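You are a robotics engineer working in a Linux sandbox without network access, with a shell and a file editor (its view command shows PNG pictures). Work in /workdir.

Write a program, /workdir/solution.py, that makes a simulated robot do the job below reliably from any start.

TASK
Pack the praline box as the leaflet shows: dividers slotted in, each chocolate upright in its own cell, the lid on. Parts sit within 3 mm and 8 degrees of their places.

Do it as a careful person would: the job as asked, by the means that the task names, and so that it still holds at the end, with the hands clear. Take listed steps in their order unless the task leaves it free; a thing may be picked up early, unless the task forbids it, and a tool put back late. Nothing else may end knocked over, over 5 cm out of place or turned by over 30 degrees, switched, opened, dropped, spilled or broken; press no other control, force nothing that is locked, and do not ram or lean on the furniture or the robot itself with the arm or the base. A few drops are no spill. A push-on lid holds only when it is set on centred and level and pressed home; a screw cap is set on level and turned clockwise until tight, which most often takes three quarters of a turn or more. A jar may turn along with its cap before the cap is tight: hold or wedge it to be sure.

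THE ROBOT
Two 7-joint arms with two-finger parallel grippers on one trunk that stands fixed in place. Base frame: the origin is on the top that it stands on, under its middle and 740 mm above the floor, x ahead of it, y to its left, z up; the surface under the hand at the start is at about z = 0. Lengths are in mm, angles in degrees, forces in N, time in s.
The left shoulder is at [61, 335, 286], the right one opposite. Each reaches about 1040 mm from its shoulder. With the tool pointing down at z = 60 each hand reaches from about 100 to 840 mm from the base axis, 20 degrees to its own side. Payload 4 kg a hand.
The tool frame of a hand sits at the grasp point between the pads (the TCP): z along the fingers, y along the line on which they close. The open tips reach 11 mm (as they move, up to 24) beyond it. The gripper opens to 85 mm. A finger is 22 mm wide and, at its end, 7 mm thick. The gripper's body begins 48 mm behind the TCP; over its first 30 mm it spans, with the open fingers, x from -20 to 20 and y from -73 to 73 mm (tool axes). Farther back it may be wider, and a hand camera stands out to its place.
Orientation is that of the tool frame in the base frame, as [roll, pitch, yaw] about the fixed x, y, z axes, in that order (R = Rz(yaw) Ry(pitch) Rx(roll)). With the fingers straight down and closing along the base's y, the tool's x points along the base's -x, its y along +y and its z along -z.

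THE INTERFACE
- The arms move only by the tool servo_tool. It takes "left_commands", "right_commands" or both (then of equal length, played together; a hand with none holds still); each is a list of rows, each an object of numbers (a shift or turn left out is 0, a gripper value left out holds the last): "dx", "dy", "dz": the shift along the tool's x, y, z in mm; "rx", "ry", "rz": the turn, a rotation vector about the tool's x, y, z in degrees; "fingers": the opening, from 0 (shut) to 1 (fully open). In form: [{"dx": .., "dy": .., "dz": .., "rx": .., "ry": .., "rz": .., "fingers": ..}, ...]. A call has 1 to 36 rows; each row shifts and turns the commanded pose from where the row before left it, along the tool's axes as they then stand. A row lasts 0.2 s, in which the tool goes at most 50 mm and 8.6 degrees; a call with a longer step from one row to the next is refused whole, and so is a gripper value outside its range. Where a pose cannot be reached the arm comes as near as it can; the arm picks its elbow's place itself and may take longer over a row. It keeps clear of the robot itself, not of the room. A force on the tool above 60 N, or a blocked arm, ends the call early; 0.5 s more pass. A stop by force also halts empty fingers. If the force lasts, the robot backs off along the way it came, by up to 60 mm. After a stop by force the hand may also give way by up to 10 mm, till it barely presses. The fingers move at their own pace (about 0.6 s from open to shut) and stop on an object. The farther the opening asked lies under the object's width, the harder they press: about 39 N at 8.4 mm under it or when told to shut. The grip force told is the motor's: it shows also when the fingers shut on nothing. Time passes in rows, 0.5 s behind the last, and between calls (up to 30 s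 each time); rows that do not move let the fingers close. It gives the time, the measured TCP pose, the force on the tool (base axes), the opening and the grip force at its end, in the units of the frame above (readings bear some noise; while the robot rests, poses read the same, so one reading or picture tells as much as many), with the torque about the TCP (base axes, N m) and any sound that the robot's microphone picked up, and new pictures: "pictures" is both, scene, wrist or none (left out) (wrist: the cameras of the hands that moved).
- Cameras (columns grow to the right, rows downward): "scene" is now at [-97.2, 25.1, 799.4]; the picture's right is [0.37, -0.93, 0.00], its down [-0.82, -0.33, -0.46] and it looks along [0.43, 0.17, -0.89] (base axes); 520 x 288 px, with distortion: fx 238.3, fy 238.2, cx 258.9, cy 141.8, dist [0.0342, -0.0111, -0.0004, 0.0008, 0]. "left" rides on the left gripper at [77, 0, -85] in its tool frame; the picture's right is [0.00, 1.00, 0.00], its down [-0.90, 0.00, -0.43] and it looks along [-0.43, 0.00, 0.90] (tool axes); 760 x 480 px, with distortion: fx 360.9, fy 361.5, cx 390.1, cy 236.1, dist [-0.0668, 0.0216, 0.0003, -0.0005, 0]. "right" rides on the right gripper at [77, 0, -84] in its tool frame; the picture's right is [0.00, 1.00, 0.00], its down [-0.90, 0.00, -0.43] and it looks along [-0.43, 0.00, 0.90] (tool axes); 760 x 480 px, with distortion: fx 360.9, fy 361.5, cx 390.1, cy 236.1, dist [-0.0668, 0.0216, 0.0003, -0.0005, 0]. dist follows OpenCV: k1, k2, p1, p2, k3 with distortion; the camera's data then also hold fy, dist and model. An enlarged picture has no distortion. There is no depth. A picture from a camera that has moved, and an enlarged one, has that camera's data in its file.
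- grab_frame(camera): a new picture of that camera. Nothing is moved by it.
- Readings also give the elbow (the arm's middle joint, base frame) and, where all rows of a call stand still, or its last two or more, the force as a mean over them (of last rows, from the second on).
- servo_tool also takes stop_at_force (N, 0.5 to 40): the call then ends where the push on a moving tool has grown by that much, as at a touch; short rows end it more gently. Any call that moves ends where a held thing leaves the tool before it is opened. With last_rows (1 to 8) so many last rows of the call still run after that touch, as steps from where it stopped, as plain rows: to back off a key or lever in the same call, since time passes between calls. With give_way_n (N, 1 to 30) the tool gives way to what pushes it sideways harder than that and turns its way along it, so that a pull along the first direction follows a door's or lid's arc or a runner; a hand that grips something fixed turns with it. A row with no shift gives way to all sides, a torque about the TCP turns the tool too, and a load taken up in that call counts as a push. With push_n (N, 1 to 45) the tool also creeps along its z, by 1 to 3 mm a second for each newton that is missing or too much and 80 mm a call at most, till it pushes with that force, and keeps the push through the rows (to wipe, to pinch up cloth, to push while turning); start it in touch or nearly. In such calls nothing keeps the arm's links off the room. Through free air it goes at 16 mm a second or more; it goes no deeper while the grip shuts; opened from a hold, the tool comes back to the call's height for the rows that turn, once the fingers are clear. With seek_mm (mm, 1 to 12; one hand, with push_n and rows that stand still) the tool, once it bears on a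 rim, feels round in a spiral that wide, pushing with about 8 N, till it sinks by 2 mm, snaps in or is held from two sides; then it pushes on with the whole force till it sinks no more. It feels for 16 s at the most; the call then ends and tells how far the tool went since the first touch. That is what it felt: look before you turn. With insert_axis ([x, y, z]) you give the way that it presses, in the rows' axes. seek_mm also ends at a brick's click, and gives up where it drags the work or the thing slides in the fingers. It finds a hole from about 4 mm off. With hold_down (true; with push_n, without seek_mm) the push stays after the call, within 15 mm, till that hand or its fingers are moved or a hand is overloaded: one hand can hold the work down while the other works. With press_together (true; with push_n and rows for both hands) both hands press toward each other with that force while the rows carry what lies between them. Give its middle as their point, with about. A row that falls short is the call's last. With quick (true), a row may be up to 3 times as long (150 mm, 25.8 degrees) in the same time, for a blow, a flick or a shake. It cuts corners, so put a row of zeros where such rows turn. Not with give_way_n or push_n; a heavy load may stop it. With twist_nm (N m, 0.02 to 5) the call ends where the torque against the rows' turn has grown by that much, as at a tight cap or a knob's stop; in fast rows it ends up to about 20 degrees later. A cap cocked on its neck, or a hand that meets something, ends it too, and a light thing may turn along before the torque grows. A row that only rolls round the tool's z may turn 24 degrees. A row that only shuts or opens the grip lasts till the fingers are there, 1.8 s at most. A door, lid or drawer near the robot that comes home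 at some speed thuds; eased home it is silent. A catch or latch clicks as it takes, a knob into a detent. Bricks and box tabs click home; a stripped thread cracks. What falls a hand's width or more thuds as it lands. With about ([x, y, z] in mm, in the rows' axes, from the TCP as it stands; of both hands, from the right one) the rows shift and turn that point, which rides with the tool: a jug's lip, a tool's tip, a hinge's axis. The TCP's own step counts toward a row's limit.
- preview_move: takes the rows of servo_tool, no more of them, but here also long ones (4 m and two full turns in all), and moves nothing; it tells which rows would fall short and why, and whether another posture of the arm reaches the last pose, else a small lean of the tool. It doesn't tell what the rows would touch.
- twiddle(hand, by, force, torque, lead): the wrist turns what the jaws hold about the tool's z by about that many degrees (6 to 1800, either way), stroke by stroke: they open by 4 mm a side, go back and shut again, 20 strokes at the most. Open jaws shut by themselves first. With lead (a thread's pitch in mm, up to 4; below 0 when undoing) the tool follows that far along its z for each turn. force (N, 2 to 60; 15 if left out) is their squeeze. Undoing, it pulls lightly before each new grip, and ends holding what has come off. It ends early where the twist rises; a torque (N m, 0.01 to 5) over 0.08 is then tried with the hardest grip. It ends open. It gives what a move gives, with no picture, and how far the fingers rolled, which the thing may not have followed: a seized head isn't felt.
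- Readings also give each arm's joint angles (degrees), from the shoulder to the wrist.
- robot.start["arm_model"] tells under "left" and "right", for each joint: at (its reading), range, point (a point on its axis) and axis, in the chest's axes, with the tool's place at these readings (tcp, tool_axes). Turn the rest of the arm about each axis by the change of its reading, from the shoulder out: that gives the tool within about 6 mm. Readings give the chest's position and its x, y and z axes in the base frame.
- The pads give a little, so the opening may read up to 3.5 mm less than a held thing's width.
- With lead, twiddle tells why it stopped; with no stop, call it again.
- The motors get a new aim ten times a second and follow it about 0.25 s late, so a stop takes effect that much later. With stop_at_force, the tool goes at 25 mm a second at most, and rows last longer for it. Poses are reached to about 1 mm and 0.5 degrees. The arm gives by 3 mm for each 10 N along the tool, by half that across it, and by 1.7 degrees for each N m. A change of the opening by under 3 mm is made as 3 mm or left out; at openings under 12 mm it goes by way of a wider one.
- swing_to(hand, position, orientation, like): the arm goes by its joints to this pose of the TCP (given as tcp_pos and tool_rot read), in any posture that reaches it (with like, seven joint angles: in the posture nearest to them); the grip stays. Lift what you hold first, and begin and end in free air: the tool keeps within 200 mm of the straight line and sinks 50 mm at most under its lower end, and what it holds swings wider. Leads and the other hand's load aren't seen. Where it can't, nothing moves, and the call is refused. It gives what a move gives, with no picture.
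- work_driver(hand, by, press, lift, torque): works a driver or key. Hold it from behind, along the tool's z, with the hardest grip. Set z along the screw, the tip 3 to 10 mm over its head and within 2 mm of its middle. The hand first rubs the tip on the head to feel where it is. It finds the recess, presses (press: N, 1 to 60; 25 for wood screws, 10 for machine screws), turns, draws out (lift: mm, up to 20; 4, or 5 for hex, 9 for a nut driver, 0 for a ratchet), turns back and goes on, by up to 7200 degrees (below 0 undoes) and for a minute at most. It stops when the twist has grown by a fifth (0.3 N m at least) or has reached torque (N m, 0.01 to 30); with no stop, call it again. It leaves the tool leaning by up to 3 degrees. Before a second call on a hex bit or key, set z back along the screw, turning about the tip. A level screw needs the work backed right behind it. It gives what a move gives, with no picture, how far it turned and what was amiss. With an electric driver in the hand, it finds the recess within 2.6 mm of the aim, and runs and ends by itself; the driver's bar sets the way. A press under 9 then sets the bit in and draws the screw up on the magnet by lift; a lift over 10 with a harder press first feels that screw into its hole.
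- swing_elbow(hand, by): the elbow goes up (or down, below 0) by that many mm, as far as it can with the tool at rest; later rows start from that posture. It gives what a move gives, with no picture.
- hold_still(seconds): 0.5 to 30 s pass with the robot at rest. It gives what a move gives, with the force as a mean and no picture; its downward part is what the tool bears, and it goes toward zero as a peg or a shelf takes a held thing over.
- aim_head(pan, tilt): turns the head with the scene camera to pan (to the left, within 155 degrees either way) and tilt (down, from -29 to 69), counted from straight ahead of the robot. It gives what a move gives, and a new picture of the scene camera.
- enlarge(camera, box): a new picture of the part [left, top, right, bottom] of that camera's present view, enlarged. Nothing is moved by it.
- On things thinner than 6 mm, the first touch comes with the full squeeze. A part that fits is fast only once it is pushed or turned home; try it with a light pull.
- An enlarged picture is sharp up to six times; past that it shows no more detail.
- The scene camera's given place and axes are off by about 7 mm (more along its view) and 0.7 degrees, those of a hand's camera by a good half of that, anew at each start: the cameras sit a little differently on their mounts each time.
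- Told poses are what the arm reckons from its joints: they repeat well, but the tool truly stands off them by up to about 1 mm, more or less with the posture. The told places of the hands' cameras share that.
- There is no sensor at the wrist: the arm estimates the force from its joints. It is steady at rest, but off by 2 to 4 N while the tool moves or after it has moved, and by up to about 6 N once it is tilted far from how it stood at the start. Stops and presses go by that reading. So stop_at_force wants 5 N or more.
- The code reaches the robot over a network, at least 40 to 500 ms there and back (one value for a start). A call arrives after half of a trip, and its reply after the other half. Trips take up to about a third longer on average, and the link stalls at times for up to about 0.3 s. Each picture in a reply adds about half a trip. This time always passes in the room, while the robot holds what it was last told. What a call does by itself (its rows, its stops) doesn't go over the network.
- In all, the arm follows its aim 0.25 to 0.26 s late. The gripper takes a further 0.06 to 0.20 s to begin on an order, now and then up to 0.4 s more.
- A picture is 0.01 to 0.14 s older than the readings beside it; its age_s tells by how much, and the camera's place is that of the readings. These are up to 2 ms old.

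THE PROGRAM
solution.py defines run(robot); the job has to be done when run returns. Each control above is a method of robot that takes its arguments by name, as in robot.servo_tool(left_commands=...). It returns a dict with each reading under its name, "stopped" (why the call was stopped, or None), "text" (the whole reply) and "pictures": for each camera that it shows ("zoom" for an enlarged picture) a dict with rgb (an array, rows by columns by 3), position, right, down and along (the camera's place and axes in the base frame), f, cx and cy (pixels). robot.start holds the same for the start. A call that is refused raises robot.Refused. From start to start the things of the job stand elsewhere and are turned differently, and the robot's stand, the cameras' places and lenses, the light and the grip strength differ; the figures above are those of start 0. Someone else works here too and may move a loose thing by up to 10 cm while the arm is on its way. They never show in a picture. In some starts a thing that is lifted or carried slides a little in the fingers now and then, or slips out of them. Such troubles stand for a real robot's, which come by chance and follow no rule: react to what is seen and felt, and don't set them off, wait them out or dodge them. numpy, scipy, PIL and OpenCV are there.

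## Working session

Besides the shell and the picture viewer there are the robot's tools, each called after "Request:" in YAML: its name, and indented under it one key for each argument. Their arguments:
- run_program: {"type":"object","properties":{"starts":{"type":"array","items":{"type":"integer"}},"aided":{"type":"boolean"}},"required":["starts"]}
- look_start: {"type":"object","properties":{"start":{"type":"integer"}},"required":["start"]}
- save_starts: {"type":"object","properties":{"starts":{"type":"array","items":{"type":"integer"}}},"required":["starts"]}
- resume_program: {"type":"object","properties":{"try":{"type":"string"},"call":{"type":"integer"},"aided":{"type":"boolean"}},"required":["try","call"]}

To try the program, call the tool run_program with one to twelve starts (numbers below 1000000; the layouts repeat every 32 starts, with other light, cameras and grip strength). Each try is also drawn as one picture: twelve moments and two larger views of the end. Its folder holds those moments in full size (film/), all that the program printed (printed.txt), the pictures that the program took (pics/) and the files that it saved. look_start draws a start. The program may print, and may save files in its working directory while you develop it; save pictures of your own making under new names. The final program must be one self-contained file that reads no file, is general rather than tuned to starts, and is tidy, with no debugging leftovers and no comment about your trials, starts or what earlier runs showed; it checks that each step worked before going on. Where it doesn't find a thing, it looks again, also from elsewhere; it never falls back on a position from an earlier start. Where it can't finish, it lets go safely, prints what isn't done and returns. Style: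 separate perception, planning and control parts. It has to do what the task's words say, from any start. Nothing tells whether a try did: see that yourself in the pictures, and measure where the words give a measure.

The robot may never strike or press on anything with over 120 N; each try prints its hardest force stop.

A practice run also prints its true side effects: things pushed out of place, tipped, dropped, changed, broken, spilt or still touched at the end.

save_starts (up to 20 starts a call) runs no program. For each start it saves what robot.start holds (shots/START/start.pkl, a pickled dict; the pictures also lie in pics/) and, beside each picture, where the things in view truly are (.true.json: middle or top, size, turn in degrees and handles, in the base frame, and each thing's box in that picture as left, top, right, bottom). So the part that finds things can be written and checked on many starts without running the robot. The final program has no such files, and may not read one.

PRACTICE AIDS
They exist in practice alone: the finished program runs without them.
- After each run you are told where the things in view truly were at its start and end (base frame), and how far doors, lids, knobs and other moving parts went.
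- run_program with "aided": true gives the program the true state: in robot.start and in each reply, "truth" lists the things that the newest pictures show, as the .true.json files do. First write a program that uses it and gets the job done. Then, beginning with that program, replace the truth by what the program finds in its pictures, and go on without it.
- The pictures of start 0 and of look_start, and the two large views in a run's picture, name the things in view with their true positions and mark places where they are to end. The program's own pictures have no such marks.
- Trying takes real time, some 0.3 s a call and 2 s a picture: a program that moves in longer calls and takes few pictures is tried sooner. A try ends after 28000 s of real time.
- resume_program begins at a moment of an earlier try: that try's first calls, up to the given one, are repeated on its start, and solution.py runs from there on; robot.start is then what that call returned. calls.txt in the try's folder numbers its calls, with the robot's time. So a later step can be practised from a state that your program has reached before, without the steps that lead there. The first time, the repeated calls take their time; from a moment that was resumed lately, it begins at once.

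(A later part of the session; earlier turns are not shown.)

```bash
cd /workdir; cat src/a_head.py src/b1_view.py src/b2_box.py
```

```text
import numpy as np
import cv2
from scipy.ndimage import gaussian_filter1d
from scipy.optimize import least_squares
from scipy.spatial.transform import Rotation

UP = np.array([0.0, 0.0, 1.0])
TIP = 23.0            # fingertips beyond the TCP at small openings
FULL_OPENING = 85.0

# The box: x across, y along, heights over the table.
BOX_HALF = np.array([72.3, 78.3])
WALL = 3.0
FLOOR_Z, LINER_Z, RIM_Z = 22.0, 40.0, 50.0
PITCH = np.array([44.4, 48.4])

# Strips: x along, origin under the middle of the lower edge.
STRIP_LENGTH = {"long": 150.0, "short": 138.0}
STRIP_THICKNESS, STRIP_HEIGHT = 3.0, 18.0
BOARD_Z, GROOVE_Z = 20.0, 13.0

# The lid: axes as the box's, origin in the middle of its open side.
LID_HALF = np.array([76.0, 82.0])
LID_HEIGHT, RIBBON_WIDTH = 18.5, 16.0

# Pralines: radius and height of the circles that span their outline, origin under the cup.
TRAY_Z = 4.0
CUP = [(12.1, 0.0), (14.5, 11.5)]
DOME = [(12.6, 15.4), (10.7, 18.7), (7.5, 21.3), (3.4, 22.8)]
PROFILES = {"cherry": CUP + DOME, "foil": CUP + DOME, "white": CUP + DOME,
            "hazelnut": CUP + [(12.3, 19.4), (3.0, 22.5)], "pistachio": CUP + [(13.4, 18.0), (2.0, 22.5)]}


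def wrap(angle, period=360.0):
    return (angle + period / 2) % period - period / 2


def about_z(angle):
    c, s = np.cos(np.radians(angle)), np.sin(np.radians(angle))
    return np.array([[c, -s, 0.0], [s, c, 0.0], [0.0, 0.0, 1.0]])


def about_y(angle):
    c, s = np.cos(np.radians(angle)), np.sin(np.radians(angle))
    return np.array([[c, 0.0, s], [0.0, 1.0, 0.0], [-s, 0.0, c]])


def turn(vector):
    return Rotation.from_rotvec(vector, degrees=True).as_matrix()


def turn_vector(matrix):
    return Rotation.from_matrix(matrix).as_rotvec(degrees=True)


def bearing(vector):
    return float(np.degrees(np.arctan2(vector[1], vector[0])))


class Frame:
    """A place and three axes."""

    def __init__(self, origin, axes=np.eye(3)):
        self.origin = np.array(origin, float)
        self.axes = np.array(axes, float)

    @staticmethod
    def flat(x, y, z, yaw):
        return Frame([x, y, z], about_z(yaw))

    def __matmul__(self, other):
        return Frame(self.out(other.origin), self.axes @ other.axes)

    def inverse(self):
        return Frame(-self.origin @ self.axes, self.axes.T)

    def out(self, points):
        """Points given in this frame, in the frame around it."""
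        return np.asarray(points, float) @ self.axes.T + self.origin

    def into(self, points):
        return (np.asarray(points, float) - self.origin) @ self.axes

    def shifted(self, shift):
        return Frame(self.origin + shift, self.axes)

    def raised(self, height):
        return self.shifted(height * UP)

    def nudged(self, change):
        """Shifted along and turned about its own axes by six numbers."""
        return self @ Frame(change[:3], turn(change[3:]))

    def toward(self, other, share):
        rotation = turn_vector(self.axes.T @ other.axes)
        return Frame(self.origin + share * (other.origin - self.origin), self.axes @ turn(share * rotation))

    def gap(self, other):
        """Distance and angle to another frame."""
        return (np.linalg.norm(other.origin - self.origin),
                np.linalg.norm(turn_vector(self.axes.T @ other.axes)))

    @property
    def yaw(self):
        return bearing(self.axes[:, 0])

    @property
    def lean(self):
        return float(np.degrees(np.arcsin(self.axes[2, 0])))

    @property
    def tips(self):
        return self.out([0.0, 0.0, TIP])


def tool_pose(tips, yaw, lean=0.0):
    """The tool with its fingertips at a point, its camera's side toward yaw and raised by lean."""
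    axes = about_z(yaw) @ about_y(-lean) @ np.diag([1.0, -1.0, -1.0])
    return Frame(np.asarray(tips, float) - TIP * axes[:, 2], axes)


def white_gains(rgb):
    """Channel gains that turn the table grey."""
    pixels = rgb.reshape(-1, 3)[::7].astype(float)
    pixels = pixels[pixels.max(axis=1) < 250]
    pixels = pixels[pixels[:, 2] >= np.percentile(pixels[:, 2], 65)]
    return np.median(pixels[:, 1:2] / np.maximum(pixels, 1), axis=0)


def colour_classes(rgb):
    """Masks of the job's colours for an array of white-balanced pixels."""
    hsv = cv2.cvtColor(rgb.reshape(-1, 1, 3).astype(np.float32) + 4, cv2.COLOR_RGB2HSV).reshape(rgb.shape)
    hue, saturation, value = wrap(hsv[..., 0] - 150) + 150, hsv[..., 1], hsv[..., 2]
    return {
        "teal": (hue > 150) & (hue < 205) & (saturation > 0.24) & (value > 18),
        "gold": (hue > 38) & (hue < 60) & (saturation > 0.42) & (value > 40),
        "nut": (hue > 24) & (hue < 36) & (saturation > 0.45) & (value > 70),
        "brown": (hue > 6) & (hue < 27) & (saturation > 0.25) & (value > 25),
        "red": (hue > -12) & (hue <= 6) & (saturation > 0.5) & (value > 45),
        "green": (hue > 70) & (hue < 105) & (saturation > 0.3) & (value > 45),
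        "cream": (hue > 25) & (hue < 65) & (saturation > 0.06) & (saturation < 0.3) & (value > 80),
    }


class View:
    """A hand camera's picture, with the mapping between its pixels and the base frame."""

    def __init__(self, picture, tool, opening, mount, gains):
        self.rgb = (picture["rgb"] * gains).astype(np.float32)
        self.focal = np.array([picture["f"], picture.get("fy", picture["f"])])
        self.centre = np.array([picture["cx"], picture["cy"]])
        self.distortion = np.array(picture.get("dist", np.zeros(5)), float)
        axes = np.array([picture["right"], picture["down"], picture["along"]], float).T
        self.told = Frame(picture["position"], Rotation.from_matrix(axes).as_matrix())
        self.camera = self.told.nudged(mount)
        self.tool = tool
        self.free = self.beside_fingers(opening)

    def project(self, points):
        local = self.camera.into(points)
        depth = np.maximum(local[..., 2], 1.0)
        x, y = np.clip(local[..., 0] / depth, -2, 2), np.clip(local[..., 1] / depth, -2, 2)
        k1, k2, p1, p2, k3 = self.distortion
        r2 = x * x + y * y
        limited = np.minimum(r2, 2.0)
        radial = 1 + limited * (k1 + limited * (k2 + limited * k3))
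        return np.stack([x * radial + 2 * p1 * x * y + p2 * (r2 + 2 * x * x),
                         y * radial + p1 * (r2 + 2 * y * y) + 2 * p2 * x * y], -1) * self.focal + self.centre

    def beside_fingers(self, opening):
        free = np.ones(self.rgb.shape[:2], np.uint8)
        inner, tip = opening / 2 - 0.5, 24.5 - 13 * (opening / FULL_OPENING) ** 2.4
        parts = [[(11.5, inner, tip), (11.5, inner + 9, tip), (7, inner + 17, tip - 5),
                  (11.5, inner, tip - 39), (14, inner + 18, tip - 39)],
                 [(15, inner + 6, tip - 36), (15, inner + 31, tip - 36), (21, 5, -50), (21, 75, -50)],
                 [(21, 0, -43), (21, 75, -43), (30, 0, -70), (30, 75, -70)]]
        for part in parts:
            for side in (1, -1):
                corners = np.vstack([np.array(part) * [flip, side, 1] for flip in (1, -1)])
                outline = cv2.convexHull(self.project(self.tool.out(corners)).astype(np.int32))
                cv2.fillConvexPoly(free, outline, 0)
        return free

    def sample(self, pixels):
        """Colours at a two-dimensional array of pixels, and which of them the camera sees."""
        u, v = pixels[..., 0].astype(np.float32), pixels[..., 1].astype(np.float32)
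        return (cv2.remap(self.rgb, u, v, cv2.INTER_LINEAR, borderMode=cv2.BORDER_REPLICATE),
                cv2.remap(self.free, u, v, cv2.INTER_NEAREST) > 0)

    def chart(self, frame, half_x, half_y, step):
        """The frame's plane as seen from above: its points, their colours and which are in view."""
        x, y = np.meshgrid(np.arange(-half_x, half_x + 1e-6, step), np.arange(-half_y, half_y + 1e-6, step),
                           indexing="ij")
        points = frame.out(np.stack([x, y, np.zeros_like(x)], -1))
        return (points, *self.sample(self.project(points)))

    def table_chart(self, height, step):
        """A chart of all that the camera sees of the level plane at this height."""
        drop = self.camera.origin[2] - height
        along = self.camera.axes[:, 2]
        middle = self.camera.origin + along * drop / max(-along[2], 0.6)
        return self.chart(Frame.flat(middle[0], middle[1], height, self.tool.yaw), 0.9 * drop, 1.1 * drop, step)


class Edges:
    """Points of a model's outline, each with the way out of the part, in the model's frame."""

    def __init__(self, points, tangents, outward):
        self.points, self.tangents, self.outward = (np.array(a, float) for a in (points, tangents, outward))

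    @staticmethod
    def along(lines, spacing):
        """From straight lines, each given as start, end and outward direction."""
        rows = []
        for start, end, outward in lines:
            start, span = np.array(start, float), np.subtract(end, start)
            length = np.linalg.norm(span)
            rows += [(start + share * span, span / length, outward)
                     for share in np.linspace(0, 1, int(length / spacing) + 2)]
        return Edges(*zip(*rows))


class EdgeMatch:
    """Where a picture shows a model's edges: a rise of one colour channel on the way out of the part."""

    def __init__(self, view, frame, edges, reach, channel, plausible=None, bias=0.0):
        self.view, self.points = view, edges.points
        pixels = view.project(frame.out(edges.points))
        tangents = view.project(frame.out(edges.points + 0.5 * edges.tangents)) - pixels
        tangents /= np.linalg.norm(tangents, axis=1, keepdims=True) + 1e-9
        normals = tangents[:, ::-1] * [-1, 1]
        outward = view.project(frame.out(edges.points + 0.5 * edges.outward)) - pixels
        self.normals = normals * np.sign(np.sum(outward * normals, axis=1, keepdims=True))
        offsets = np.arange(-reach - 3, reach + 3.01, 0.5)
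        lines = pixels[:, None] + self.normals[:, None] * offsets[None, :, None]
        colours = np.mean([view.sample(lines + side * tangents[:, None])[0] for side in (-1.5, -0.5, 0.5, 1.5)], axis=0)
        free = view.sample(lines)[1]
        rise = gaussian_filter1d(colours[..., channel], 1.4, axis=1, order=1)
        peak = (rise >= np.roll(rise, 1, axis=1)) & (rise >= np.roll(rise, -1, axis=1))
        usable = peak & np.roll(free, 3, axis=1) & np.roll(free, -3, axis=1)
        if plausible:
            usable &= plausible(np.roll(colours, 4, axis=1), np.roll(colours, -4, axis=1))
        score = rise * usable * (np.abs(offsets) <= reach)
        rows, best = np.arange(len(pixels)), np.clip(score.argmax(axis=1), 1, len(offsets) - 2)
        low, mid, high = (rise[rows, best + k] for k in (-1, 0, 1))
        offset = offsets[best] + 0.25 * (low - high) / np.minimum(low - 2 * mid + high, -1e-6) - bias
        self.pixels = pixels + self.normals * offset[:, None]
        self.visible = free[:, len(offsets) // 2]
        self.found = score[rows, best] > 2.0

    def misfit(self, frame):
        """Pixels by which each found edge point lies off the model at this frame."""
        error = np.sum((self.view.project(frame.out(self.points)) - self.pixels) * self.normals, axis=1)
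        return error[self.found]

    def support(self, frame, tolerance=1.2):
        """The share of the visible outline that the picture bears out."""
        return np.sum(np.abs(self.misfit(frame)) < tolerance) / max(self.visible.sum(), 0.4 * len(self.visible))


LEVEL = (0, 1, 5)


def fit_frame(frame, match_at, reaches, freedoms=LEVEL, stiffness=0.02):
    """Move a frame along the given freedoms till its model's edges lie on the picture's; also gives the support."""
    basis = np.eye(6)[list(freedoms)]
    for reach in reaches:
        matches = match_at(frame, reach)

        def misfit(change):
            moved = frame.nudged(change @ basis)
            return np.concatenate([match.misfit(moved) for match in matches] + [stiffness * change])

        change = least_squares(misfit, np.zeros(len(basis)), loss="soft_l1" if reach > 3 else "cauchy",
                               f_scale=0.5, max_nfev=25).x
        frame = frame.nudged(change @ basis)
    return frame, min(match.support(frame) for match in matches)


def leaves_teal(before, after):
    return colour_classes(before)["teal"] & (after[..., 0] > 1.5 * before[..., 0])


def rim_edges(view, box):
    """The edges of the rim that stand free against their background from this camera."""
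    camera, lines = box.into(view.camera.origin), []
    for axis in (0, 1):
        for sign in (1, -1):
            normal, span = sign * np.eye(3)[axis], np.eye(3)[1 - axis] * (BOX_HALF[1 - axis] - 7)
            outer, inner = BOX_HALF[axis], BOX_HALF[axis] - WALL
            for place, way in ((outer, 1), (inner, -1)):
                if (place - camera @ normal) * way > 0:
                    middle = normal * place + RIM_Z * UP
                    lines.append((middle - span, middle + span, way * normal))
    return Edges.along(lines, 4.0)


def match_rim(view, box, reach):
    return EdgeMatch(view, box, rim_edges(view, box), reach, 0, leaves_teal, bias=0.2)


def fit_box(view, guess, reaches=(14, 6, 2.5)):
    box, support = fit_frame(guess, lambda frame, reach: [match_rim(view, frame, reach)], reaches)
    return box if support > 0.55 else None


def calibrate_mount(views, box):
    """How the camera sits off its told place, from several views of the box; also the box and the least support."""
    state = np.zeros(9)
    prior = np.array([1 / 6, 1 / 6, 1 / 10, 1, 1, 1, 0.01, 0.01, 0.01])

    def apply(values):
        for view in views:
            view.camera = view.told.nudged(values[:6])
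        return box.nudged(np.eye(6)[list(LEVEL)].T @ values[6:])

    for reach in (28, 14, 6, 2.5):
        matches = [match_rim(view, apply(state), reach) for view in views]

        def misfit(values):
            frame = apply(values)
            return np.concatenate([match.misfit(frame) for match in matches] + [prior * values])

        state = least_squares(misfit, state, loss="soft_l1", f_scale=0.4, max_nfev=40).x
    fitted = apply(state)
    return state[:6], fitted, min(match.support(fitted, 1.6) for match in matches)
```

```bash
cd /workdir; cat src/b3_parts.py src/b4_sight.py
```

```text
def leaves_dark(before, after):
    return after[..., 2] > 1.25 * before[..., 2]


def disc(diameter):
    size = 2 * int(diameter / 2) + 1
    return cv2.getStructuringElement(cv2.MORPH_ELLIPSE, (size, size))


def patches(mask, points):
    """For each connected patch of a chart's mask: its pixels, its least rectangle as a frame, and its sides."""
    count, labels, stats, _ = cv2.connectedComponentsWithStats(mask.astype(np.uint8))
    for label in range(1, count):
        if stats[label, cv2.CC_STAT_AREA] < 40:
            continue
        inside = labels == label
        (x, y), (length, width), yaw = cv2.minAreaRect(points[inside][:, :2].astype(np.float32))
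        if width > length:
            length, width, yaw = width, length, yaw + 90
        yield inside, Frame.flat(x, y, 0.0, wrap(yaw, 180)), length, width


def standing_out(colours, step):
    """Where a chart differs from its wider surroundings."""
    background = cv2.medianBlur(np.clip(colours, 0, 255).astype(np.uint8), 2 * int(30 / step) + 1)
    ratio = np.log((colours + 8) / (background + 8.0))
    return (np.ptp(ratio, axis=2) > 0.3) | (ratio.mean(axis=2) < -0.36)


def dark_lines(colours, step):
    """Where a chart has thin lines darker than both their sides."""
    grey = cv2.GaussianBlur(colours.mean(axis=2), (0, 0), 0.4 / step)
    return grey < 0.87 * cv2.morphologyEx(grey, cv2.MORPH_CLOSE, disc(4.5 / step))


def teal_squares(view, height):
    """Rough frames of teal things as large as the box, each with the teal share of its middle."""
    points, colours, seen = view.table_chart(height, 1.5)
    teal = colour_classes(colours)["teal"] & seen
    for _, frame, length, width in patches(cv2.morphologyEx(teal.astype(np.uint8), cv2.MORPH_CLOSE, disc(15)), points):
        if 125 < width and length < 205:
            middle = np.abs(frame.into(points)[..., :2]).max(axis=2) < 55
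            yield frame, teal[middle].mean()


def find_box(view):
    fits = [fit_frame(frame.nudged([0, 0, 0, 0, 0, quarter]), lambda box, reach: [match_rim(view, box, reach)],
                      (20, 8, 4, 2.5))
            for frame, teal in teal_squares(view, RIM_Z - 8) if teal < 0.25 for quarter in (0, 90)]
    box, support = max(fits, key=lambda fit: fit[1], default=(None, 0))
    return Frame.flat(*box.origin, wrap(box.yaw, 180)) if support > 0.6 else None


def lid_edges(view, lid):
    """The lid's outline, and the borders of the ribbons where the bow does not hide them."""
    camera, lines = lid.into(view.camera.origin), []
    for axis in (0, 1):
        for sign in (1, -1):
            normal, tangent = sign * np.eye(3)[axis], np.eye(3)[1 - axis]
            height = 0.0 if camera @ normal > LID_HALF[axis] else LID_HEIGHT
            for side in (tangent, -tangent):
                edge = normal * LID_HALF[axis] + height * UP
                lines.append((edge + 14 * side, edge + (LID_HALF[1 - axis] - 5) * side, normal))
                border = normal * RIBBON_WIDTH / 2 + LID_HEIGHT * UP
                lines.append((border + (38, 18)[axis] * side, border + (LID_HALF[1 - axis] - 4) * side, -normal))
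    return Edges.along(lines, 4.0)


def match_lid(view, lid, reach):
    return EdgeMatch(view, lid, lid_edges(view, lid), reach, 0, leaves_teal)


def fit_lid(view, guess, reaches=(14, 6, 2.5), freedoms=LEVEL):
    return fit_frame(guess, lambda lid, reach: [match_lid(view, lid, reach)], reaches, freedoms)


def find_lid(view, height=BOARD_Z):
    """The lid with its open side down at about this height."""
    fits = [fit_lid(view, frame.nudged([0, 0, height, 0, 0, quarter]), (20, 8, 4, 2.5))
            for frame, teal in teal_squares(view, height + LID_HEIGHT - 4) if teal > 0.4 for quarter in (0, 90)]
    lid, support = max(fits, key=lambda fit: fit[1], default=(None, 0))
    return lid if support > 0.55 else None


def strip_matches(view, strip, kind, reach, sunk):
    """Matches of a strip's two sides and of its ends; its lowest millimetres may be sunk out of sight."""
    camera = strip.into(view.camera.origin)
    half = np.array([STRIP_LENGTH[kind], STRIP_THICKNESS]) / 2
    sides, ends = [], []
    for sign in (1, -1):
        for axis, lines, span in ((1, sides, half[0] - 3), (0, ends, 0.3)):
            normal, tangent = sign * np.eye(3)[axis], np.eye(3)[1 - axis]
            middle = normal * half[axis] + (sunk if camera @ normal > half[axis] else STRIP_HEIGHT) * UP
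            lines.append((middle - span * tangent, middle + span * tangent, normal))
    return [EdgeMatch(view, strip, Edges.along(sides, 3.0), reach, 2, leaves_dark),
            EdgeMatch(view, strip, Edges.along(ends, 0.3), 2 * reach, 2, leaves_dark)]


def fit_strip(view, guess, kind, sunk, reaches=(10, 4, 2.5), freedoms=LEVEL):
    strip, _ = fit_frame(guess, lambda frame, reach: strip_matches(view, frame, kind, reach, sunk), reaches, freedoms)
    return strip, strip_matches(view, strip, kind, 2.5, sunk)[0].support(strip)


def find_strips(view):
    """Kind, rough frame and apparent width of each strip that lies whole in the picture."""
    step = 1.0
    points, colours, seen = view.table_chart(BOARD_Z + 6, step)
    classes = colour_classes(colours)
    marked = (standing_out(colours, step) | classes["gold"]) & seen & ~classes["teal"]
    cut_off = cv2.dilate((~seen).astype(np.uint8), disc(5)) > 0
    found = []
    for inside, frame, length, width in patches(cv2.morphologyEx(marked.astype(np.uint8), cv2.MORPH_CLOSE, disc(9)), points):
        red, green, blue = colours[inside].T
        warm = red - blue > 0.15 * red + 3
        kind = "long" if np.sum((green - blue)[warm]) > 0.5 * np.sum((red - blue)[warm]) else "short"
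        if (warm.sum() * step ** 2 > 200 and -6 < length - STRIP_LENGTH[kind] < 18 and width < 28
                and not cut_off[inside].any()):
            found.append((kind, frame.raised(GROOVE_Z), width))
    return found


def praline_edges(view, praline, kind):
    sight = np.array([0, 0, 11.0]) - praline.into(view.camera.origin)
    sight /= np.linalg.norm(sight)
    first = np.cross(sight, np.eye(3)[np.argmin(np.abs(sight))])
    first /= np.linalg.norm(first)
    angles = np.radians(np.arange(0, 360, 7.5))[:, None]
    outward = np.cos(angles) * first + np.sin(angles) * np.cross(sight, first)
    level = np.linalg.norm(outward[:, :2], axis=1, keepdims=True) + 1e-9
    profile = np.array(PROFILES[kind])
    radius, height = profile[np.argmax(level * profile[:, 0] + outward[:, 2:] * profile[:, 1], axis=1)].T
    return Edges(np.c_[outward[:, :2] / level * radius[:, None], height], np.cross(sight, outward), outward)


def snap_praline(view, guess, kind, radius):
    """The place near the guess where the picture darkens most across the whole outline."""
    edges = praline_edges(view, guess, kind)
    pixels = view.project(guess.out(edges.points))
    normals = view.project(guess.out(edges.points + 0.5 * edges.outward)) - pixels
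    normals /= np.linalg.norm(normals, axis=1, keepdims=True)
    steps = np.linspace(-radius, radius, 33)
    shifts = np.array([(x, y, 0.0) for x in steps for y in steps])
    middle = guess.out(11 * UP)
    moved = pixels + (view.project(middle + shifts) - view.project(middle))[:, None]
    (inner, seen), (outer, _) = view.sample(moved - 0.8 * normals), view.sample(moved + 1.6 * normals)
    contrast = np.clip(np.log((outer[..., 2] + 8) / (inner[..., 2] + 8)), 0, 0.3) * seen
    return guess.shifted(shifts[np.argmax(contrast.sum(axis=1))])


def fit_praline(view, guess, kind, radius=8.0):
    def match(praline, reach):
        return [EdgeMatch(view, praline, praline_edges(view, praline, kind), reach, 2)]

    return fit_frame(snap_praline(view, guess, kind, radius), match, (2.5, 2.0), (0, 1))


def praline_kind(view, praline):
    """What the colours in the middle of a praline say that it is."""
    points, colours, seen = view.chart(praline.raised(19), 24, 24, 0.5)
    radius = np.linalg.norm(points - praline.raised(19).origin, axis=2)
    inside, around = radius < 11, (radius > 20) & (radius < 24)
    if seen[inside].mean() < 0.9:
        return None
    classes = colour_classes(colours)
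    share = {name: mask[inside].mean() for name, mask in classes.items()}
    if classes["teal"][around].mean() > 0.35:
        return None
    for kind, colour in (("cherry", "red"), ("pistachio", "green"), ("foil", "gold")):
        if share[colour] > 0.3:
            return kind
    if 0.04 < share["nut"] < 0.45 and share["cream"] < 0.3:
        return "hazelnut"
    stripes = dark_lines(colours, 0.5)[radius < 7].mean()
    return "white" if share["cream"] > 0.35 and stripes > 0.08 else None


def find_pralines(view, height=TRAY_Z):
    """Kind, frame and support of each praline in the picture, taken to stand at this height."""
    step = 1.0
    points, colours, seen = view.table_chart(height + 15, step)
    marked = (standing_out(colours, step) | dark_lines(colours, step)) & seen
    marked = cv2.morphologyEx(marked.astype(np.uint8), cv2.MORPH_CLOSE, disc(11))
    ring = disc(57).astype(np.float32) - np.pad(disc(45), 6)
    score = (cv2.filter2D(marked.astype(np.float32), -1, disc(27) / disc(27).sum())
             - cv2.filter2D(marked.astype(np.float32), -1, ring / ring.sum()))
    found = []
    for _ in range(24):
        peak = np.unravel_index(np.argmax(score), score.shape)
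        if score[peak] < 0.3:
            break
        cv2.circle(score, (int(peak[1]), int(peak[0])), int(26 / step), 0, -1)
        praline = snap_praline(view, Frame([*points[peak][:2], height]), "cherry", 5.0)
        kind = praline_kind(view, praline)
        if kind:
            praline, support = fit_praline(view, praline, kind, 3.0)
            if support > 0.45:
                found.append((kind, praline, support))
    return found


class Sightings:
    """The loose parts as last seen: kind, frame and how steeply the camera looked at them."""

    def __init__(self):
        self.parts = []

    def of(self, kind):
        return [frame for name, frame, _ in self.parts if name == kind]

    def forget(self, frame):
        self.parts = [part for part in self.parts if np.linalg.norm(part[1].origin - frame.origin) > 14]

    def update(self, view, box):
        def steepness(frame):
            sight = view.camera.origin - frame.origin
            return sight[2] / np.linalg.norm(sight)

        def in_plain_view(kind, frame):
            reach = 20 if kind in PROFILES else 85
            points = frame.out([[reach * x, (reach if kind == "lid" else 20) * y, 18] for x in (-1, 0, 1) for y in (-1, 1)])
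            return steepness(frame) > 0.85 and view.sample(view.project(points)[None])[1].all()

        lid = find_lid(view)
        seen = [(kind, frame) for kind, frame, _ in find_strips(view) + find_pralines(view)]
        seen = [(kind, frame) for kind, frame in seen if steepness(frame) > 0.7 and on_table(frame)
                and not any(covers(square, frame) for square in (box, lid) if square is not None)]
        seen += [("lid", lid)] if lid is not None else []
        kept = [part for part in self.parts if not in_plain_view(*part[:2])]
        for kind, frame in seen:
            same = [part for part in kept if part[0] == kind and np.linalg.norm(part[1].origin - frame.origin) < 14]
            if all(steepness(frame) > steep - 0.05 for _, _, steep in same):
                kept = [part for part in kept if part not in same] + [(kind, frame, steepness(frame))]
        self.parts = kept


def on_table(frame):
    return -20 < frame.origin[0] < 580 and abs(frame.origin[1]) < 830


def covers(square, frame):
    """Whether a frame lies within the box or the lid."""
    return bool(np.all(np.abs(square.into(frame.origin)[:2]) < LID_HALF + 3))
```

```bash
cd /workdir; cat src/c_arm.py src/d_plan.py
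```

```text
UPPER_ARM, FOREARM, WRIST_TO_TCP = 420.8, 314.3, 309.5
COLUMN_RADIUS = 52.0
HAND_SPHERES = np.array([
    [0, 45, -62, 28], [0, -45, -62, 28], [0, 0, -100, 48], [-35, 0, -95, 28],
    [72, 20, -100, 26], [72, -20, -100, 26], [0, 0, -165, 48], [0, 0, -235, 48], [0, 0, -310, 50]], float)


def distance_to_segment(points, start, end):
    along = end - start
    share = np.clip((points - start) @ along / (along @ along), 0, 1)
    return np.linalg.norm(points - start - share[:, None] * along, axis=1)


class ArmModel:
    """One arm with its elbow straight up: joint angles, reach and clearance for a tool pose."""

    def __init__(self, start, side):
        chest = Frame(start["chest position"], np.array(start["chest axes"]).T)
        feet = {name: chest.out(arm["point"][0]) * [1, 1, 0] for name, arm in start["arm_model"].items()}
        self.sign = 1.0 if side == "left" else -1.0
        self.shoulder = feet[side] + chest.origin[2] * UP
        self.columns = [(foot, foot + 330 * UP, COLUMN_RADIUS) for foot in feet.values()]
        self.columns.append((np.array([-35.0, 0, 0]), np.array([-35.0, 0, 800]), 35.0))
        self.keep_out = None

    def wrist(self, pose):
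        """Azimuth and radius of the wrist about the shoulder, and its height over it."""
        offset = pose.out([0, 0, -WRIST_TO_TCP]) - self.shoulder
        return bearing(offset), np.hypot(offset[0], offset[1]), offset[2]

    def joints(self, pose):
        azimuth, radius, height = self.wrist(pose)
        cosine = (radius ** 2 + height ** 2 - UPPER_ARM ** 2 - FOREARM ** 2) / (2 * UPPER_ARM * FOREARM)
        bend = np.arccos(np.clip(cosine, -1, 1))
        lift = np.arctan2(radius, height) - np.arctan2(FOREARM * np.sin(bend), UPPER_ARM + FOREARM * np.cos(bend))
        bend, lift = np.degrees([bend, lift])
        hand = (about_z(azimuth) @ about_y(lift + bend)).T @ pose.axes @ about_z(180)
        return np.array([-self.sign * azimuth, lift, 0.0, bend, self.sign * bearing(hand[:, 2]),
                         np.degrees(np.arccos(np.clip(hand[2, 2], -1, 1))),
                         self.sign * bearing([-hand[2, 0], hand[2, 1]])])

    def clearance(self, pose, joints):
        """Least gap between the hand and the robot's columns, its own upper arm and the keep-out."""
        centres, radii = pose.out(HAND_SPHERES[:, :3]), HAND_SPHERES[:, 3]
        elbow = self.shoulder + about_z(-self.sign * joints[0]) @ about_y(joints[1]) @ (UPPER_ARM * UP)
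        gaps = [distance_to_segment(centres, start, end) - radii - radius
                for start, end, radius in self.columns + [(self.shoulder, elbow, COLUMN_RADIUS)]]
        if self.keep_out is not None:
            gaps.append(self.keep_out(centres) - radii)
        return min(np.min(gap) for gap in gaps)

    def strain(self, pose):
        """0 for an easy pose, growing toward the limits; 1 or more counts as out of reach."""
        joints = self.joints(pose)
        nearness = [(abs(joints[0]) - 120) / 40, (joints[3] - 132) / 11.5, (42 - joints[3]) / 24,
                    (abs(joints[4]) - 60) / 50, (24 - joints[5]) / 19, (joints[5] - 100) / 13,
                    (abs(joints[6]) - 148) / 20, (20 - self.clearance(pose, joints)) / 20]
        return max(0.0, *nearness) ** 2

    def arc(self, start, goal, bulge):
        """Poses round the shoulder from start to goal that keep the last joint off its stop."""
        def polar(pose):
            azimuth, radius, _ = self.wrist(pose)
            joints = self.joints(pose)
            roll = -self.sign * (joints[6] + joints[4] * np.cos(np.radians(joints[5])))
            return np.array([azimuth, radius, pose.tips[2], roll + wrap(pose.yaw - azimuth - roll), pose.lean])

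        first, last = polar(start), polar(goal)
        change = last - first
        length = np.linalg.norm([np.radians(change[0]) * (max(first[1], last[1]) + abs(bulge)),
                                 abs(change[1]) + np.pi * abs(bulge), change[2]])
        count = int(max(length / 42, np.hypot(change[0] + change[3], change[4]) / 7.5, abs(change[3]) / 9)) + 1
        poses = []
        for share in np.arange(1, count) / count:
            azimuth, radius, height, yaw, lean = first + share * change
            radius += bulge * np.sin(np.pi * share)
            pose = tool_pose([0, 0, height], azimuth + yaw, lean)
            shift = self.shoulder + about_z(azimuth)[:, 0] * radius - pose.out([0, 0, -WRIST_TO_TCP])
            poses.append(pose.shifted(shift * [1, 1, 0]))
        return poses + [goal]

    def route(self, start, goal, cruise):
        """Up to the cruising height of the fingertips, across on the easiest arc, and down to the goal."""
        best = None
        for extra in (0, 120, 260):
            ends = [pose.raised(max(0.0, cruise + extra - pose.tips[2])) for pose in (start, goal)]
            allowed = max(0.7, *(self.strain(pose) + 0.02 for pose in ends))
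            for bulge in (0, 50, -50, 110, -110):
                poses = self.arc(*ends, bulge)
                worst = max(self.strain(pose) for pose in poses)
                if best is None or worst < best[0]:
                    best = (worst, [ends[0]] + poses + [goal])
                if worst <= min(allowed, 1.0):
                    return best[1]
        return best[1]


CAMERA_IN_TOOL = np.array([77.0, 0.0, -85.0])
CLEAR_SIGHT = np.array([-0.276, 0.0, 0.961])   # from the camera, just past the fingertips
LEANS = (0, 5, -5, 10, -10, 15, -15, 20, -20, 25, 30, 35, 40)


def leaflet_keep_out(box):
    """Distance to the space behind the box in which the leaflet leans back."""
    foot = box.origin[0] + 125
    normal = np.array([-np.cos(np.radians(18)), 0.0, np.sin(np.radians(18))])
    return lambda points: np.maximum.reduce([(points - [foot, 0, 0]) @ normal, points[:, 2] - 275,
                                             np.abs(points[:, 1] - box.origin[1]) - 345])


def viewing_pose(point, distance, yaw, lean):
    pose = tool_pose([0, 0, 0], yaw, lean)
    return pose.shifted(point - pose.out(CAMERA_IN_TOOL + distance * CLEAR_SIGHT))


def easiest_view(model, point, distance, yaws):
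    poses = [viewing_pose(point, distance, yaw, lean) for yaw in yaws for lean in (14, 7, 0, -8, -16, 22)]
    return min(poses, key=lambda pose: model.strain(pose) + 0.004 * abs(pose.lean - 14))


def calibration_poses(model, box):
    """Views of the box from all round, near and far, in the middle and at the sides of the picture."""
    middle = box.out(RIM_Z * UP)
    azimuth = bearing(middle - model.shoulder)
    return [easiest_view(model, middle + about_z(azimuth + yaw)[:, 1] * aside, distance, [azimuth + yaw])
            for yaw, distance, aside in ((-95, 175, 0), (-40, 260, 90), (-10, 260, -110), (10, 175, 0),
                                         (40, 260, 110), (95, 175, 0))]


def lookouts(model, low):
    """Poses from which this arm's half of the table is searched."""
    if low:
        spots = [(x, y, 180) for y in (90, 290, 490, 690) for x in (120, 250, 380)]
    else:
        spots = [(340, 190, 310), (170, 190, 310), (170, 550, 310), (340, 550, 310)]
    poses = [min((tool_pose([x, model.sign * y, z], yaw, lean) for yaw in (0, 45, -45, 90, -90) for lean in (13, 0)),
                 key=lambda pose: model.strain(pose) + 0.002 * abs(pose.yaw) + 0.01 * (13 - pose.lean))
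             for x, y, z in spots]
    return [pose for pose in poses if model.strain(pose) < 0.9]


def parking_pose(model):
    return tool_pose([200, model.sign * 660, 320], model.sign * 60)


def corner_drop(lean):
    """How far a leaning pad's corner lies under the middle of its tip."""
    return 11 * abs(np.sin(np.radians(lean)))


def strip_grips():
    """Tool poses in a standing strip's frame, each with a cost."""
    depth = BOARD_Z + 2.3 - GROOVE_Z
    return [(tool_pose([offset, 0, depth + corner_drop(lean)], yaw, lean), 0.012 * abs(lean - 2) + 0.012 * abs(offset))
            for yaw in (0, 180) for lean in LEANS for offset in (0, 15, -15, 30, -30, 42, -42)]


def lid_grips():
    return [(tool_pose([0, 0, LID_HEIGHT + 2.5 + corner_drop(lean)], yaw, lean), 0.02 * abs(lean))
            for yaw in (90, -90) for lean in LEANS if abs(lean) <= 20]


def slot_frame(kind, sign):
    """A seated strip's frame in the box's."""
    if kind == "long":
        return Frame.flat(sign * PITCH[0] / 2, 0, FLOOR_Z, 90)
    return Frame.flat(0, sign * PITCH[1] / 2, FLOOR_Z, 0)


def half_turned(frame):
    return frame @ Frame.flat(0, 0, 0, 180)


class Transfer:
    """A way to carry a part: the arm, the tool's pose in the part's frame, and the part's goal in the box's."""

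    def __init__(self, side, part, grip, goal, cost):
        self.side, self.part, self.grip, self.goal, self.cost = side, part, grip, goal, cost


def effort(model, pose):
    """The cost of going down to this pose; infinite where the arm cannot."""
    strain = max(model.strain(pose), model.strain(pose.raised(50)))
    return strain if strain < 1 else np.inf


def plan_transfer(models, side_costs, parts, grips, goals, box):
    """The cheapest transfer of one of the parts to one of the goals, or None."""
    options = []
    for side, model in models.items():
        for grip, grip_cost in grips:
            pick, part = min(((effort(model, part @ grip), part) for part in parts), key=lambda pair: pair[0])
            if np.isfinite(pick):
                options += [Transfer(side, part, grip, goal,
                                     side_costs[side] + grip_cost + pick + effort(model, box @ goal @ grip))
                            for goal in goals]
    return min((option for option in options if np.isfinite(option.cost)), key=lambda option: option.cost, default=None)
```

```bash
cd /workdir; cat src/e_hand.py src/f_pack.py dev/x11.py dev/dbg.py dev/lib.py
```

```text
class Link:
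    """The robot and its latest readings."""

    def __init__(self, robot):
        self.robot = robot
        self.readings = robot.start

    def call(self, name, **arguments):
        reply = getattr(self.robot, name)(**arguments)
        DBG.called(name, reply)  # DBG
        self.readings = {**self.readings, **reply}
        return reply


class Hand:
    """Moves one arm and keeps track of the pose that it was last told."""

    def __init__(self, link, side, start):
        self.link, self.side = link, side
        self.model = ArmModel(start, side)
        self.aim = self.pose
        self.mount = np.zeros(6)
        self.gains = None

    def read(self, name):
        return np.array(self.link.readings[f"{self.side}_{name}"], float)

    @property
    def pose(self):
        return Frame(self.read("tcp_pos"), Rotation.from_euler("xyz", self.read("tool_rot"), degrees=True).as_matrix())

    @property
    def width(self):
        return float(self.read("grip_width"))

    def rows_through(self, poses, step=48.0, angle=8.3):
        rows, here = [], self.aim
        for goal in poses:
            distance, rotation = here.gap(goal)
            if distance < 0.01 and rotation < 0.01 and len(poses) > 1:
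                continue
            start, count = here, int(max(distance / step, rotation / angle) - 1e-6) + 1
            for index in range(count):
                there = start.toward(goal, (index + 1) / count)
                change = [*here.into(there.origin), *turn_vector(here.axes.T @ there.axes)]
                rows.append((dict(zip(("dx", "dy", "dz", "rx", "ry", "rz"), map(float, change))), there))
                here = there
        return rows

    def play(self, commands, **options):
        return self.link.call("servo_tool", **{f"{self.side}_commands": commands}, **options)

    def is_at(self, goal):
        distance, rotation = goal.gap(self.pose)
        return distance < 1.5 and rotation < 1.0

    def follow(self, poses, step=48.0, opening=None):
        """Go through the poses; false if the hand was stopped or fell short."""
        rows = self.rows_through(poses, step)
        for first in range(0, len(rows), 36):
            batch = rows[first:first + 36]
            commands, goal = [row for row, _ in batch], batch[-1][1]
            if opening is not None:
                commands[0]["fingers"] = opening / FULL_OPENING
            reply = self.play(commands)
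            if not reply["stopped"] and not self.is_at(goal):
                DBG.say("lag", self.side, goal.gap(self.pose), [k for k in reply if "reach" in k])  # DBG
                reply = self.play([{"dx": 0.0}] * 3)
            if reply["stopped"] or goal.gap(self.pose)[0] > 3 or goal.gap(self.pose)[1] > 2:
                DBG.say("SHORT", self.side, goal.gap(self.pose), reply["stopped"], self.read("joint angles"), self.model.joints(goal))  # DBG
                self.aim = self.pose
                return False
            self.aim = goal.toward(self.pose, 0.1)
        return True

    def feel(self, goal, force=6.0, step=2.0):
        """Go straight toward the goal till something resists; true if it did."""
        start = self.aim
        line = goal.origin - start.origin
        step = max(step, np.linalg.norm(line) / 35)
        reply = self.play([row for row, _ in self.rows_through([goal], step)], stop_at_force=force)
        share = (self.pose.origin - start.origin) @ line / (line @ line)
        self.aim = start.toward(goal, share) if reply["stopped"] else goal
        if self.aim.gap(self.pose)[0] > 4:
            self.aim = self.pose
        return bool(reply["stopped"])

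    def move(self, goal, **options):
        return self.follow([goal], **options)

    def fingers(self, opening):
        self.play([{"fingers": opening / FULL_OPENING}])

    def swing(self, goal):
        """Go by the joints into the elbow-up posture at this pose."""
        try:
            self.link.call("swing_to", hand=self.side, position=goal.origin.tolist(),
                           orientation=Rotation.from_matrix(goal.axes).as_euler("xyz", degrees=True).tolist(),
                           like=self.model.joints(goal).tolist())
        except self.link.robot.Refused:
            return False
        self.aim = self.pose
        return self.aim.gap(goal)[0] < 10

    def raise_elbow(self):
        if abs(self.read("joint angles")[2]) > 35:
            self.link.call("swing_elbow", hand=self.side, by=400)
            self.aim = self.pose

    def travel(self, goal, cruise=80.0, opening=None):
        """Go up, across and down to the goal; false if the hand could not get there."""
        self.raise_elbow()
        if self.follow(self.model.route(self.aim, goal, cruise), opening=opening):
            return True
        self.move(self.aim.raised(max(0.0, 200 - self.aim.tips[2])))
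        return self.swing(goal.raised(max(0.0, 200 - goal.tips[2]))) and self.move(goal, opening=opening)

    def look(self):
        picture = self.link.call("grab_frame", camera=self.side)["pictures"][self.side]
        if self.gains is None:
            self.gains = white_gains(picture["rgb"])
        DBG.looked(self, picture)  # DBG
        return View(picture, self.pose, self.width, self.mount, self.gains)


class Setback(Exception):
    """A step did not work out; it can be tried again."""


class Packer:
    def __init__(self, robot):
        self.link = Link(robot)
        self.hands = {side: Hand(self.link, side, robot.start) for side in ("right", "left")}
        self.working = None
        self.calibrated = set()
        self.box = None
        self.sightings = Sightings()

    # Getting about

    def park(self, hand):
        hand.travel(parking_pose(hand.model), cruise=150)

    def use(self, side):
        """Give the table to one hand; the other keeps out of its way."""
        if self.working not in (None, side):
            self.park(self.hands[self.working])
        self.working = side
        return self.hands[side]

    def go(self, hand, pose, **options):
        if not hand.travel(pose, **options):
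            raise Setback("the hand could not get there")

    def get_ready(self):
        for hand in self.hands.values():
            hand.move(hand.aim.raised(max(0.0, 380 - hand.aim.origin[2])), opening=FULL_OPENING)
        waiting = list(self.hands.values())
        for _ in range(2):
            waiting = [hand for hand in waiting if not hand.swing(parking_pose(hand.model))]
        for hand in waiting:
            self.park(hand)

    # Looking for things

    def set_box(self, box):
        if self.box is not None:
            box = Frame.flat(*box.origin, self.box.yaw + wrap(box.yaw - self.box.yaw, 180))
        else:
            for hand in self.hands.values():
                hand.model.keep_out = leaflet_keep_out(box)
        self.box = box

    def take_stock(self, view):
        box = find_box(view)
        if box is not None and (self.box is None or box.gap(self.box)[0] > 8):
            self.set_box(box)
        self.sightings.update(view, self.box)

    def search(self, enough):
        """Look over the table, from high up and then from closer, till enough is known."""
        sides = sorted(self.hands, key=lambda side: side != self.working)
        for low in (False, True):
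            for side in sides:
                for pose in lookouts(self.hands[side].model, low):
                    hand = self.use(side)
                    if hand.travel(pose, cruise=150, opening=FULL_OPENING):
                        self.take_stock(hand.look())
                    if enough():
                        return True
            sides.reverse()
        return False

    def calibrate(self, side):
        hand = self.use(side)
        for _ in range(3):
            views = []
            for pose in calibration_poses(hand.model, self.box):
                if hand.model.strain(pose) < 1 and hand.travel(pose, cruise=100, opening=FULL_OPENING):
                    views.append(hand.look())
            box = next(filter(None, map(find_box, reversed(views))), None)
            if box is None:
                self.find_box_anew()
                continue
            mount, box, support = calibrate_mount(views, box)
            self.set_box(box)
            DBG.say("calib", side, len(views), mount, fr(box), support)  # DBG
            if support > 0.6 and len(views) >= 4:
                hand.mount = mount
                self.calibrated.add(side)
                return
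        raise Setback("the camera could not be set by the box")

    def find_box_anew(self):
        old = self.box
        if not self.search(lambda: self.box is not old):
            raise Setback("the box is not to be seen")

    def ready_hand(self, side):
        if side not in self.calibrated:
            self.calibrate(side)
        return self.use(side)

    def sight_box(self, view):
        """Update the box's place from this picture; true if it is about where it was."""
        box = fit_box(view, self.box) or find_box(view)
        if box is None:
            raise Setback("the box is not where it was")
        stayed = np.linalg.norm(box.origin - self.box.origin) < 4 and abs(wrap(box.yaw - self.box.yaw, 180)) < 3
        self.set_box(box)
        return stayed

    def plan(self, parts, grips, goals):
        models = {side: hand.model for side, hand in self.hands.items()}
        costs = {side: 0.0 if side == self.working else 0.12 for side in models}
        transfer = plan_transfer(models, costs, parts, grips, goals, self.box)
        if transfer is None:
            raise Setback("no arm reaches it")
        return transfer


def strip_test(self, kind, sign):
    slot = slot_frame(kind, sign)
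    if not self.sightings.of(kind): self.search(lambda: self.sightings.of(kind))
    for _ in range(4):
        transfer = self.plan(self.sightings.of(kind), strip_grips(), [slot, half_turned(slot)])
        DBG.say("plan", kind, transfer.side, transfer.cost, transfer.grip.tips, transfer.grip.yaw, transfer.grip.lean, transfer.goal.yaw)
        hand = self.ready_hand(transfer.side)
        self.go(hand, (transfer.part @ transfer.grip).raised(45), opening=36)
        view = hand.look()
        strip, support = fit_strip(view, transfer.part, kind, BOARD_Z - GROOVE_Z)
        DBG.say("strip", fr(strip), support, DBG.true(kind, strip))
        if support > 0.5: break
        self.sightings.forget(transfer.part); self.take_stock(view)
        if not self.sightings.of(kind): self.search(lambda: self.sightings.of(kind))
    pick = strip @ transfer.grip
    hand.follow([pick.raised(20), pick], step=20, opening=16)
    hand.fingers(0)
    self.sightings.forget(transfer.part)
    hold = hand.pose.inverse() @ strip
    DBG.say("grip", hand.width, hand.read("grasp_force"), fr(strip.inverse() @ hand.pose), hand.read("ft_force"))
    hand.move(hand.aim.raised(14), step=7)
    DBG.say("lift F", hand.read("ft_force"))
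    def tool(dx, dy, z): return (self.box @ transfer.goal).nudged([dx, dy, z - FLOOR_Z, 0, 0, 0]) @ hold.inverse()
    cam = np.sign(transfer.grip.axes[0, 0]); inward = -np.sign((transfer.goal.axes[:, 1] @ transfer.goal.origin))
    self.go(hand, tool(-12 * cam, 10 * inward, 62), cruise=80)
    for k in range(2):
        view = hand.look(); self.sight_box(view)
        held, support = fit_strip(view, view.tool @ hold, kind, 0.0, (5, 2.5, 2))
        h2, s2 = fit_strip(view, view.tool @ hold, kind, 0.0, (5, 2.5, 2), (0, 1, 2, 5))
        DBG.say("held", fr((view.tool @ hold).inverse() @ held), support, "z", fr((view.tool @ hold).inverse() @ h2), hand.width, DBG.true(kind, held))
        if k == 0:
            hold = view.tool.inverse() @ held
            hand.move(tool(0, 0, 54), step=10)
    def misfit(view):
        e = (self.box @ transfer.goal).inverse() @ view.tool @ hold
        a = np.radians(e.yaw) * 72
        return f"along {e.origin[0]*cam:.2f} lat {e.origin[1]+a:.2f} {e.origin[1]-a:.2f} z {e.origin[2]+FLOOR_Z:.1f} pitch {e.lean:.2f}"
    DBG.say("above", misfit(view))
    for attempt in range(8):
        hit = hand.feel(tool(0, 0, FLOOR_Z - 2), 6)
        view = hand.look(); self.sight_box(view)
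        h2, s2 = fit_strip(view, view.tool @ hold, kind, 0.0, (4, 2.5, 2))
        z = (view.tool @ hold).origin[2]
        DBG.say("down", hit, misfit(view), "F", hand.read("ft_force"), "refit", fr((view.tool @ hold).inverse() @ h2), s2, DBG.true(kind, h2))
        if z < FLOOR_Z + 2: break
        hand.move(tool(0, 0, z + 3))
    hand.fingers(16)
    hand.move(hand.aim.raised(50))
    view = hand.look(); DBG.say("end", DBG.true(kind, h2), DBG.true("praline box", h2))


def run(robot):
    self = Packer(robot)
    self.get_ready()
    self.search(lambda: self.box is not None and len(self.sightings.of("long")) == 2 and len(self.sightings.of("short")) == 2)
    DBG.say([(k, f.origin[:2].round()) for k, f, _ in self.sightings.parts])
    for kind in ("long", "short"):
        for sign in (1, -1):
            strip_test(self, kind, sign)
import pickle, sys
np.set_printoptions(suppress=True, precision=2, linewidth=220)


class DBG:
    calls = 0
    time = 0
    truth = None
    meta = []
    log = open("log.txt", "w")

    @classmethod
    def called(cls, name, reply):
        cls.calls += 1
        cls.time = reply.get("time", cls.time)
        if name == "grab_frame":
            cls.truth = reply.get("truth")

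    @classmethod
    def say(cls, *what):
        what = [np.round(np.array(w, float), 2) if isinstance(w, (float, tuple)) else w for w in what]
        print(f"[{cls.calls} {cls.time:.0f}]", *what, file=cls.log, flush=True)

    @classmethod
    def looked(cls, hand, picture):
        cls.meta.append(dict(call=cls.calls, side=hand.side, tag=sys._getframe(2).f_code.co_name,
                             pic={k: v for k, v in picture.items() if k != "rgb"}, tool=(hand.pose.origin, hand.pose.axes),
                             width=hand.width, mount=hand.mount.copy(), gains=hand.gains, truth=cls.truth))
        pickle.dump(cls.meta, open("meta.pkl", "wb"))

    @classmethod
    def true(cls, name, near):
        c = [t for t in cls.truth or [] if name in t["name"]]
        if not c:
            return ""
        t = min(c, key=lambda t: np.linalg.norm(t["centre"] - near.origin))
        return f"TRUE {t['centre']} {t['yaw']} tilt {t['tilt']}"


def fr(frame):
    return f"{frame.origin} {Rotation.from_matrix(frame.axes).as_euler('xyz', degrees=True)}"


exec(open('dev/ds.py').read())
import os
for f in sorted(os.listdir('src')):
    if f[0] in 'abc': exec(open(f'src/{f}').read())
CAL=pickle.load(open('dev/cal.pkl','rb'))
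def views(st,tags=None):
    D,T=dataset(st)
    for d in D:
        if tags is None or d['tag'] in tags:
            v=View(d['pic'],Frame(*d['tool']),d['width'],*CAL[st,d['side']]); v.truth=d['truth']; v.tag=d['tag']; v.st=st; yield v
exec(open('src/d_plan.py').read())
def run_views(run):
    d=glob.glob(f'runs/{run}*')[0] if not os.path.isdir(f'runs/{run}') else f'runs/{run}'
    M=pickle.load(open(d+'/meta.pkl','rb')); F=[f for f in sorted(glob.glob(d+'/pics/*.png'),key=lambda f:int(os.path.basename(f).split('_')[0])) if int(os.path.basename(f).split('_')[0])>0]
    F=F[len(F)-len(M):]
    class L(dict):
        def __missing__(s,c):
            m,f=s.idx[c]; v=View({**m['pic'],'rgb':cv2.imread(f)[:,:,::-1]},Frame(*m['tool']),m['width'],m['mount'],m['gains']); v.truth=m['truth']; v.tag=m['tag']; v.meta=m; s[c]=v; return v
    l=L(); l.idx={m['call']:(m,f) for m,f in zip(M,F)}; return l
def true_frame(v,name,near=None,dz=0):
    c=[t for t in v.truth if name in t['name']]; near=v.tool.tips if near is None else near
    t=min(c,key=lambda t:np.linalg.norm(t['centre']-near)); return Frame.flat(*t['centre'],t['yaw']).raised(dz)
def draw(v,frame,matches,im=None):
    im=v.rgb.clip(0,255).astype(np.uint8).copy() if im is None else im
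    for m in matches:
        for q,p,ok in zip(v.project(frame.out(m.points)),m.pixels,m.found):
            if np.abs(q).max()>2000: continue
            cv2.circle(im,tuple(int(round(a)) for a in q),0,(0,80,255),-1)
            if ok: cv2.circle(im,tuple(int(round(a)) for a in p),0,(255,0,0),-1)
    return im
```

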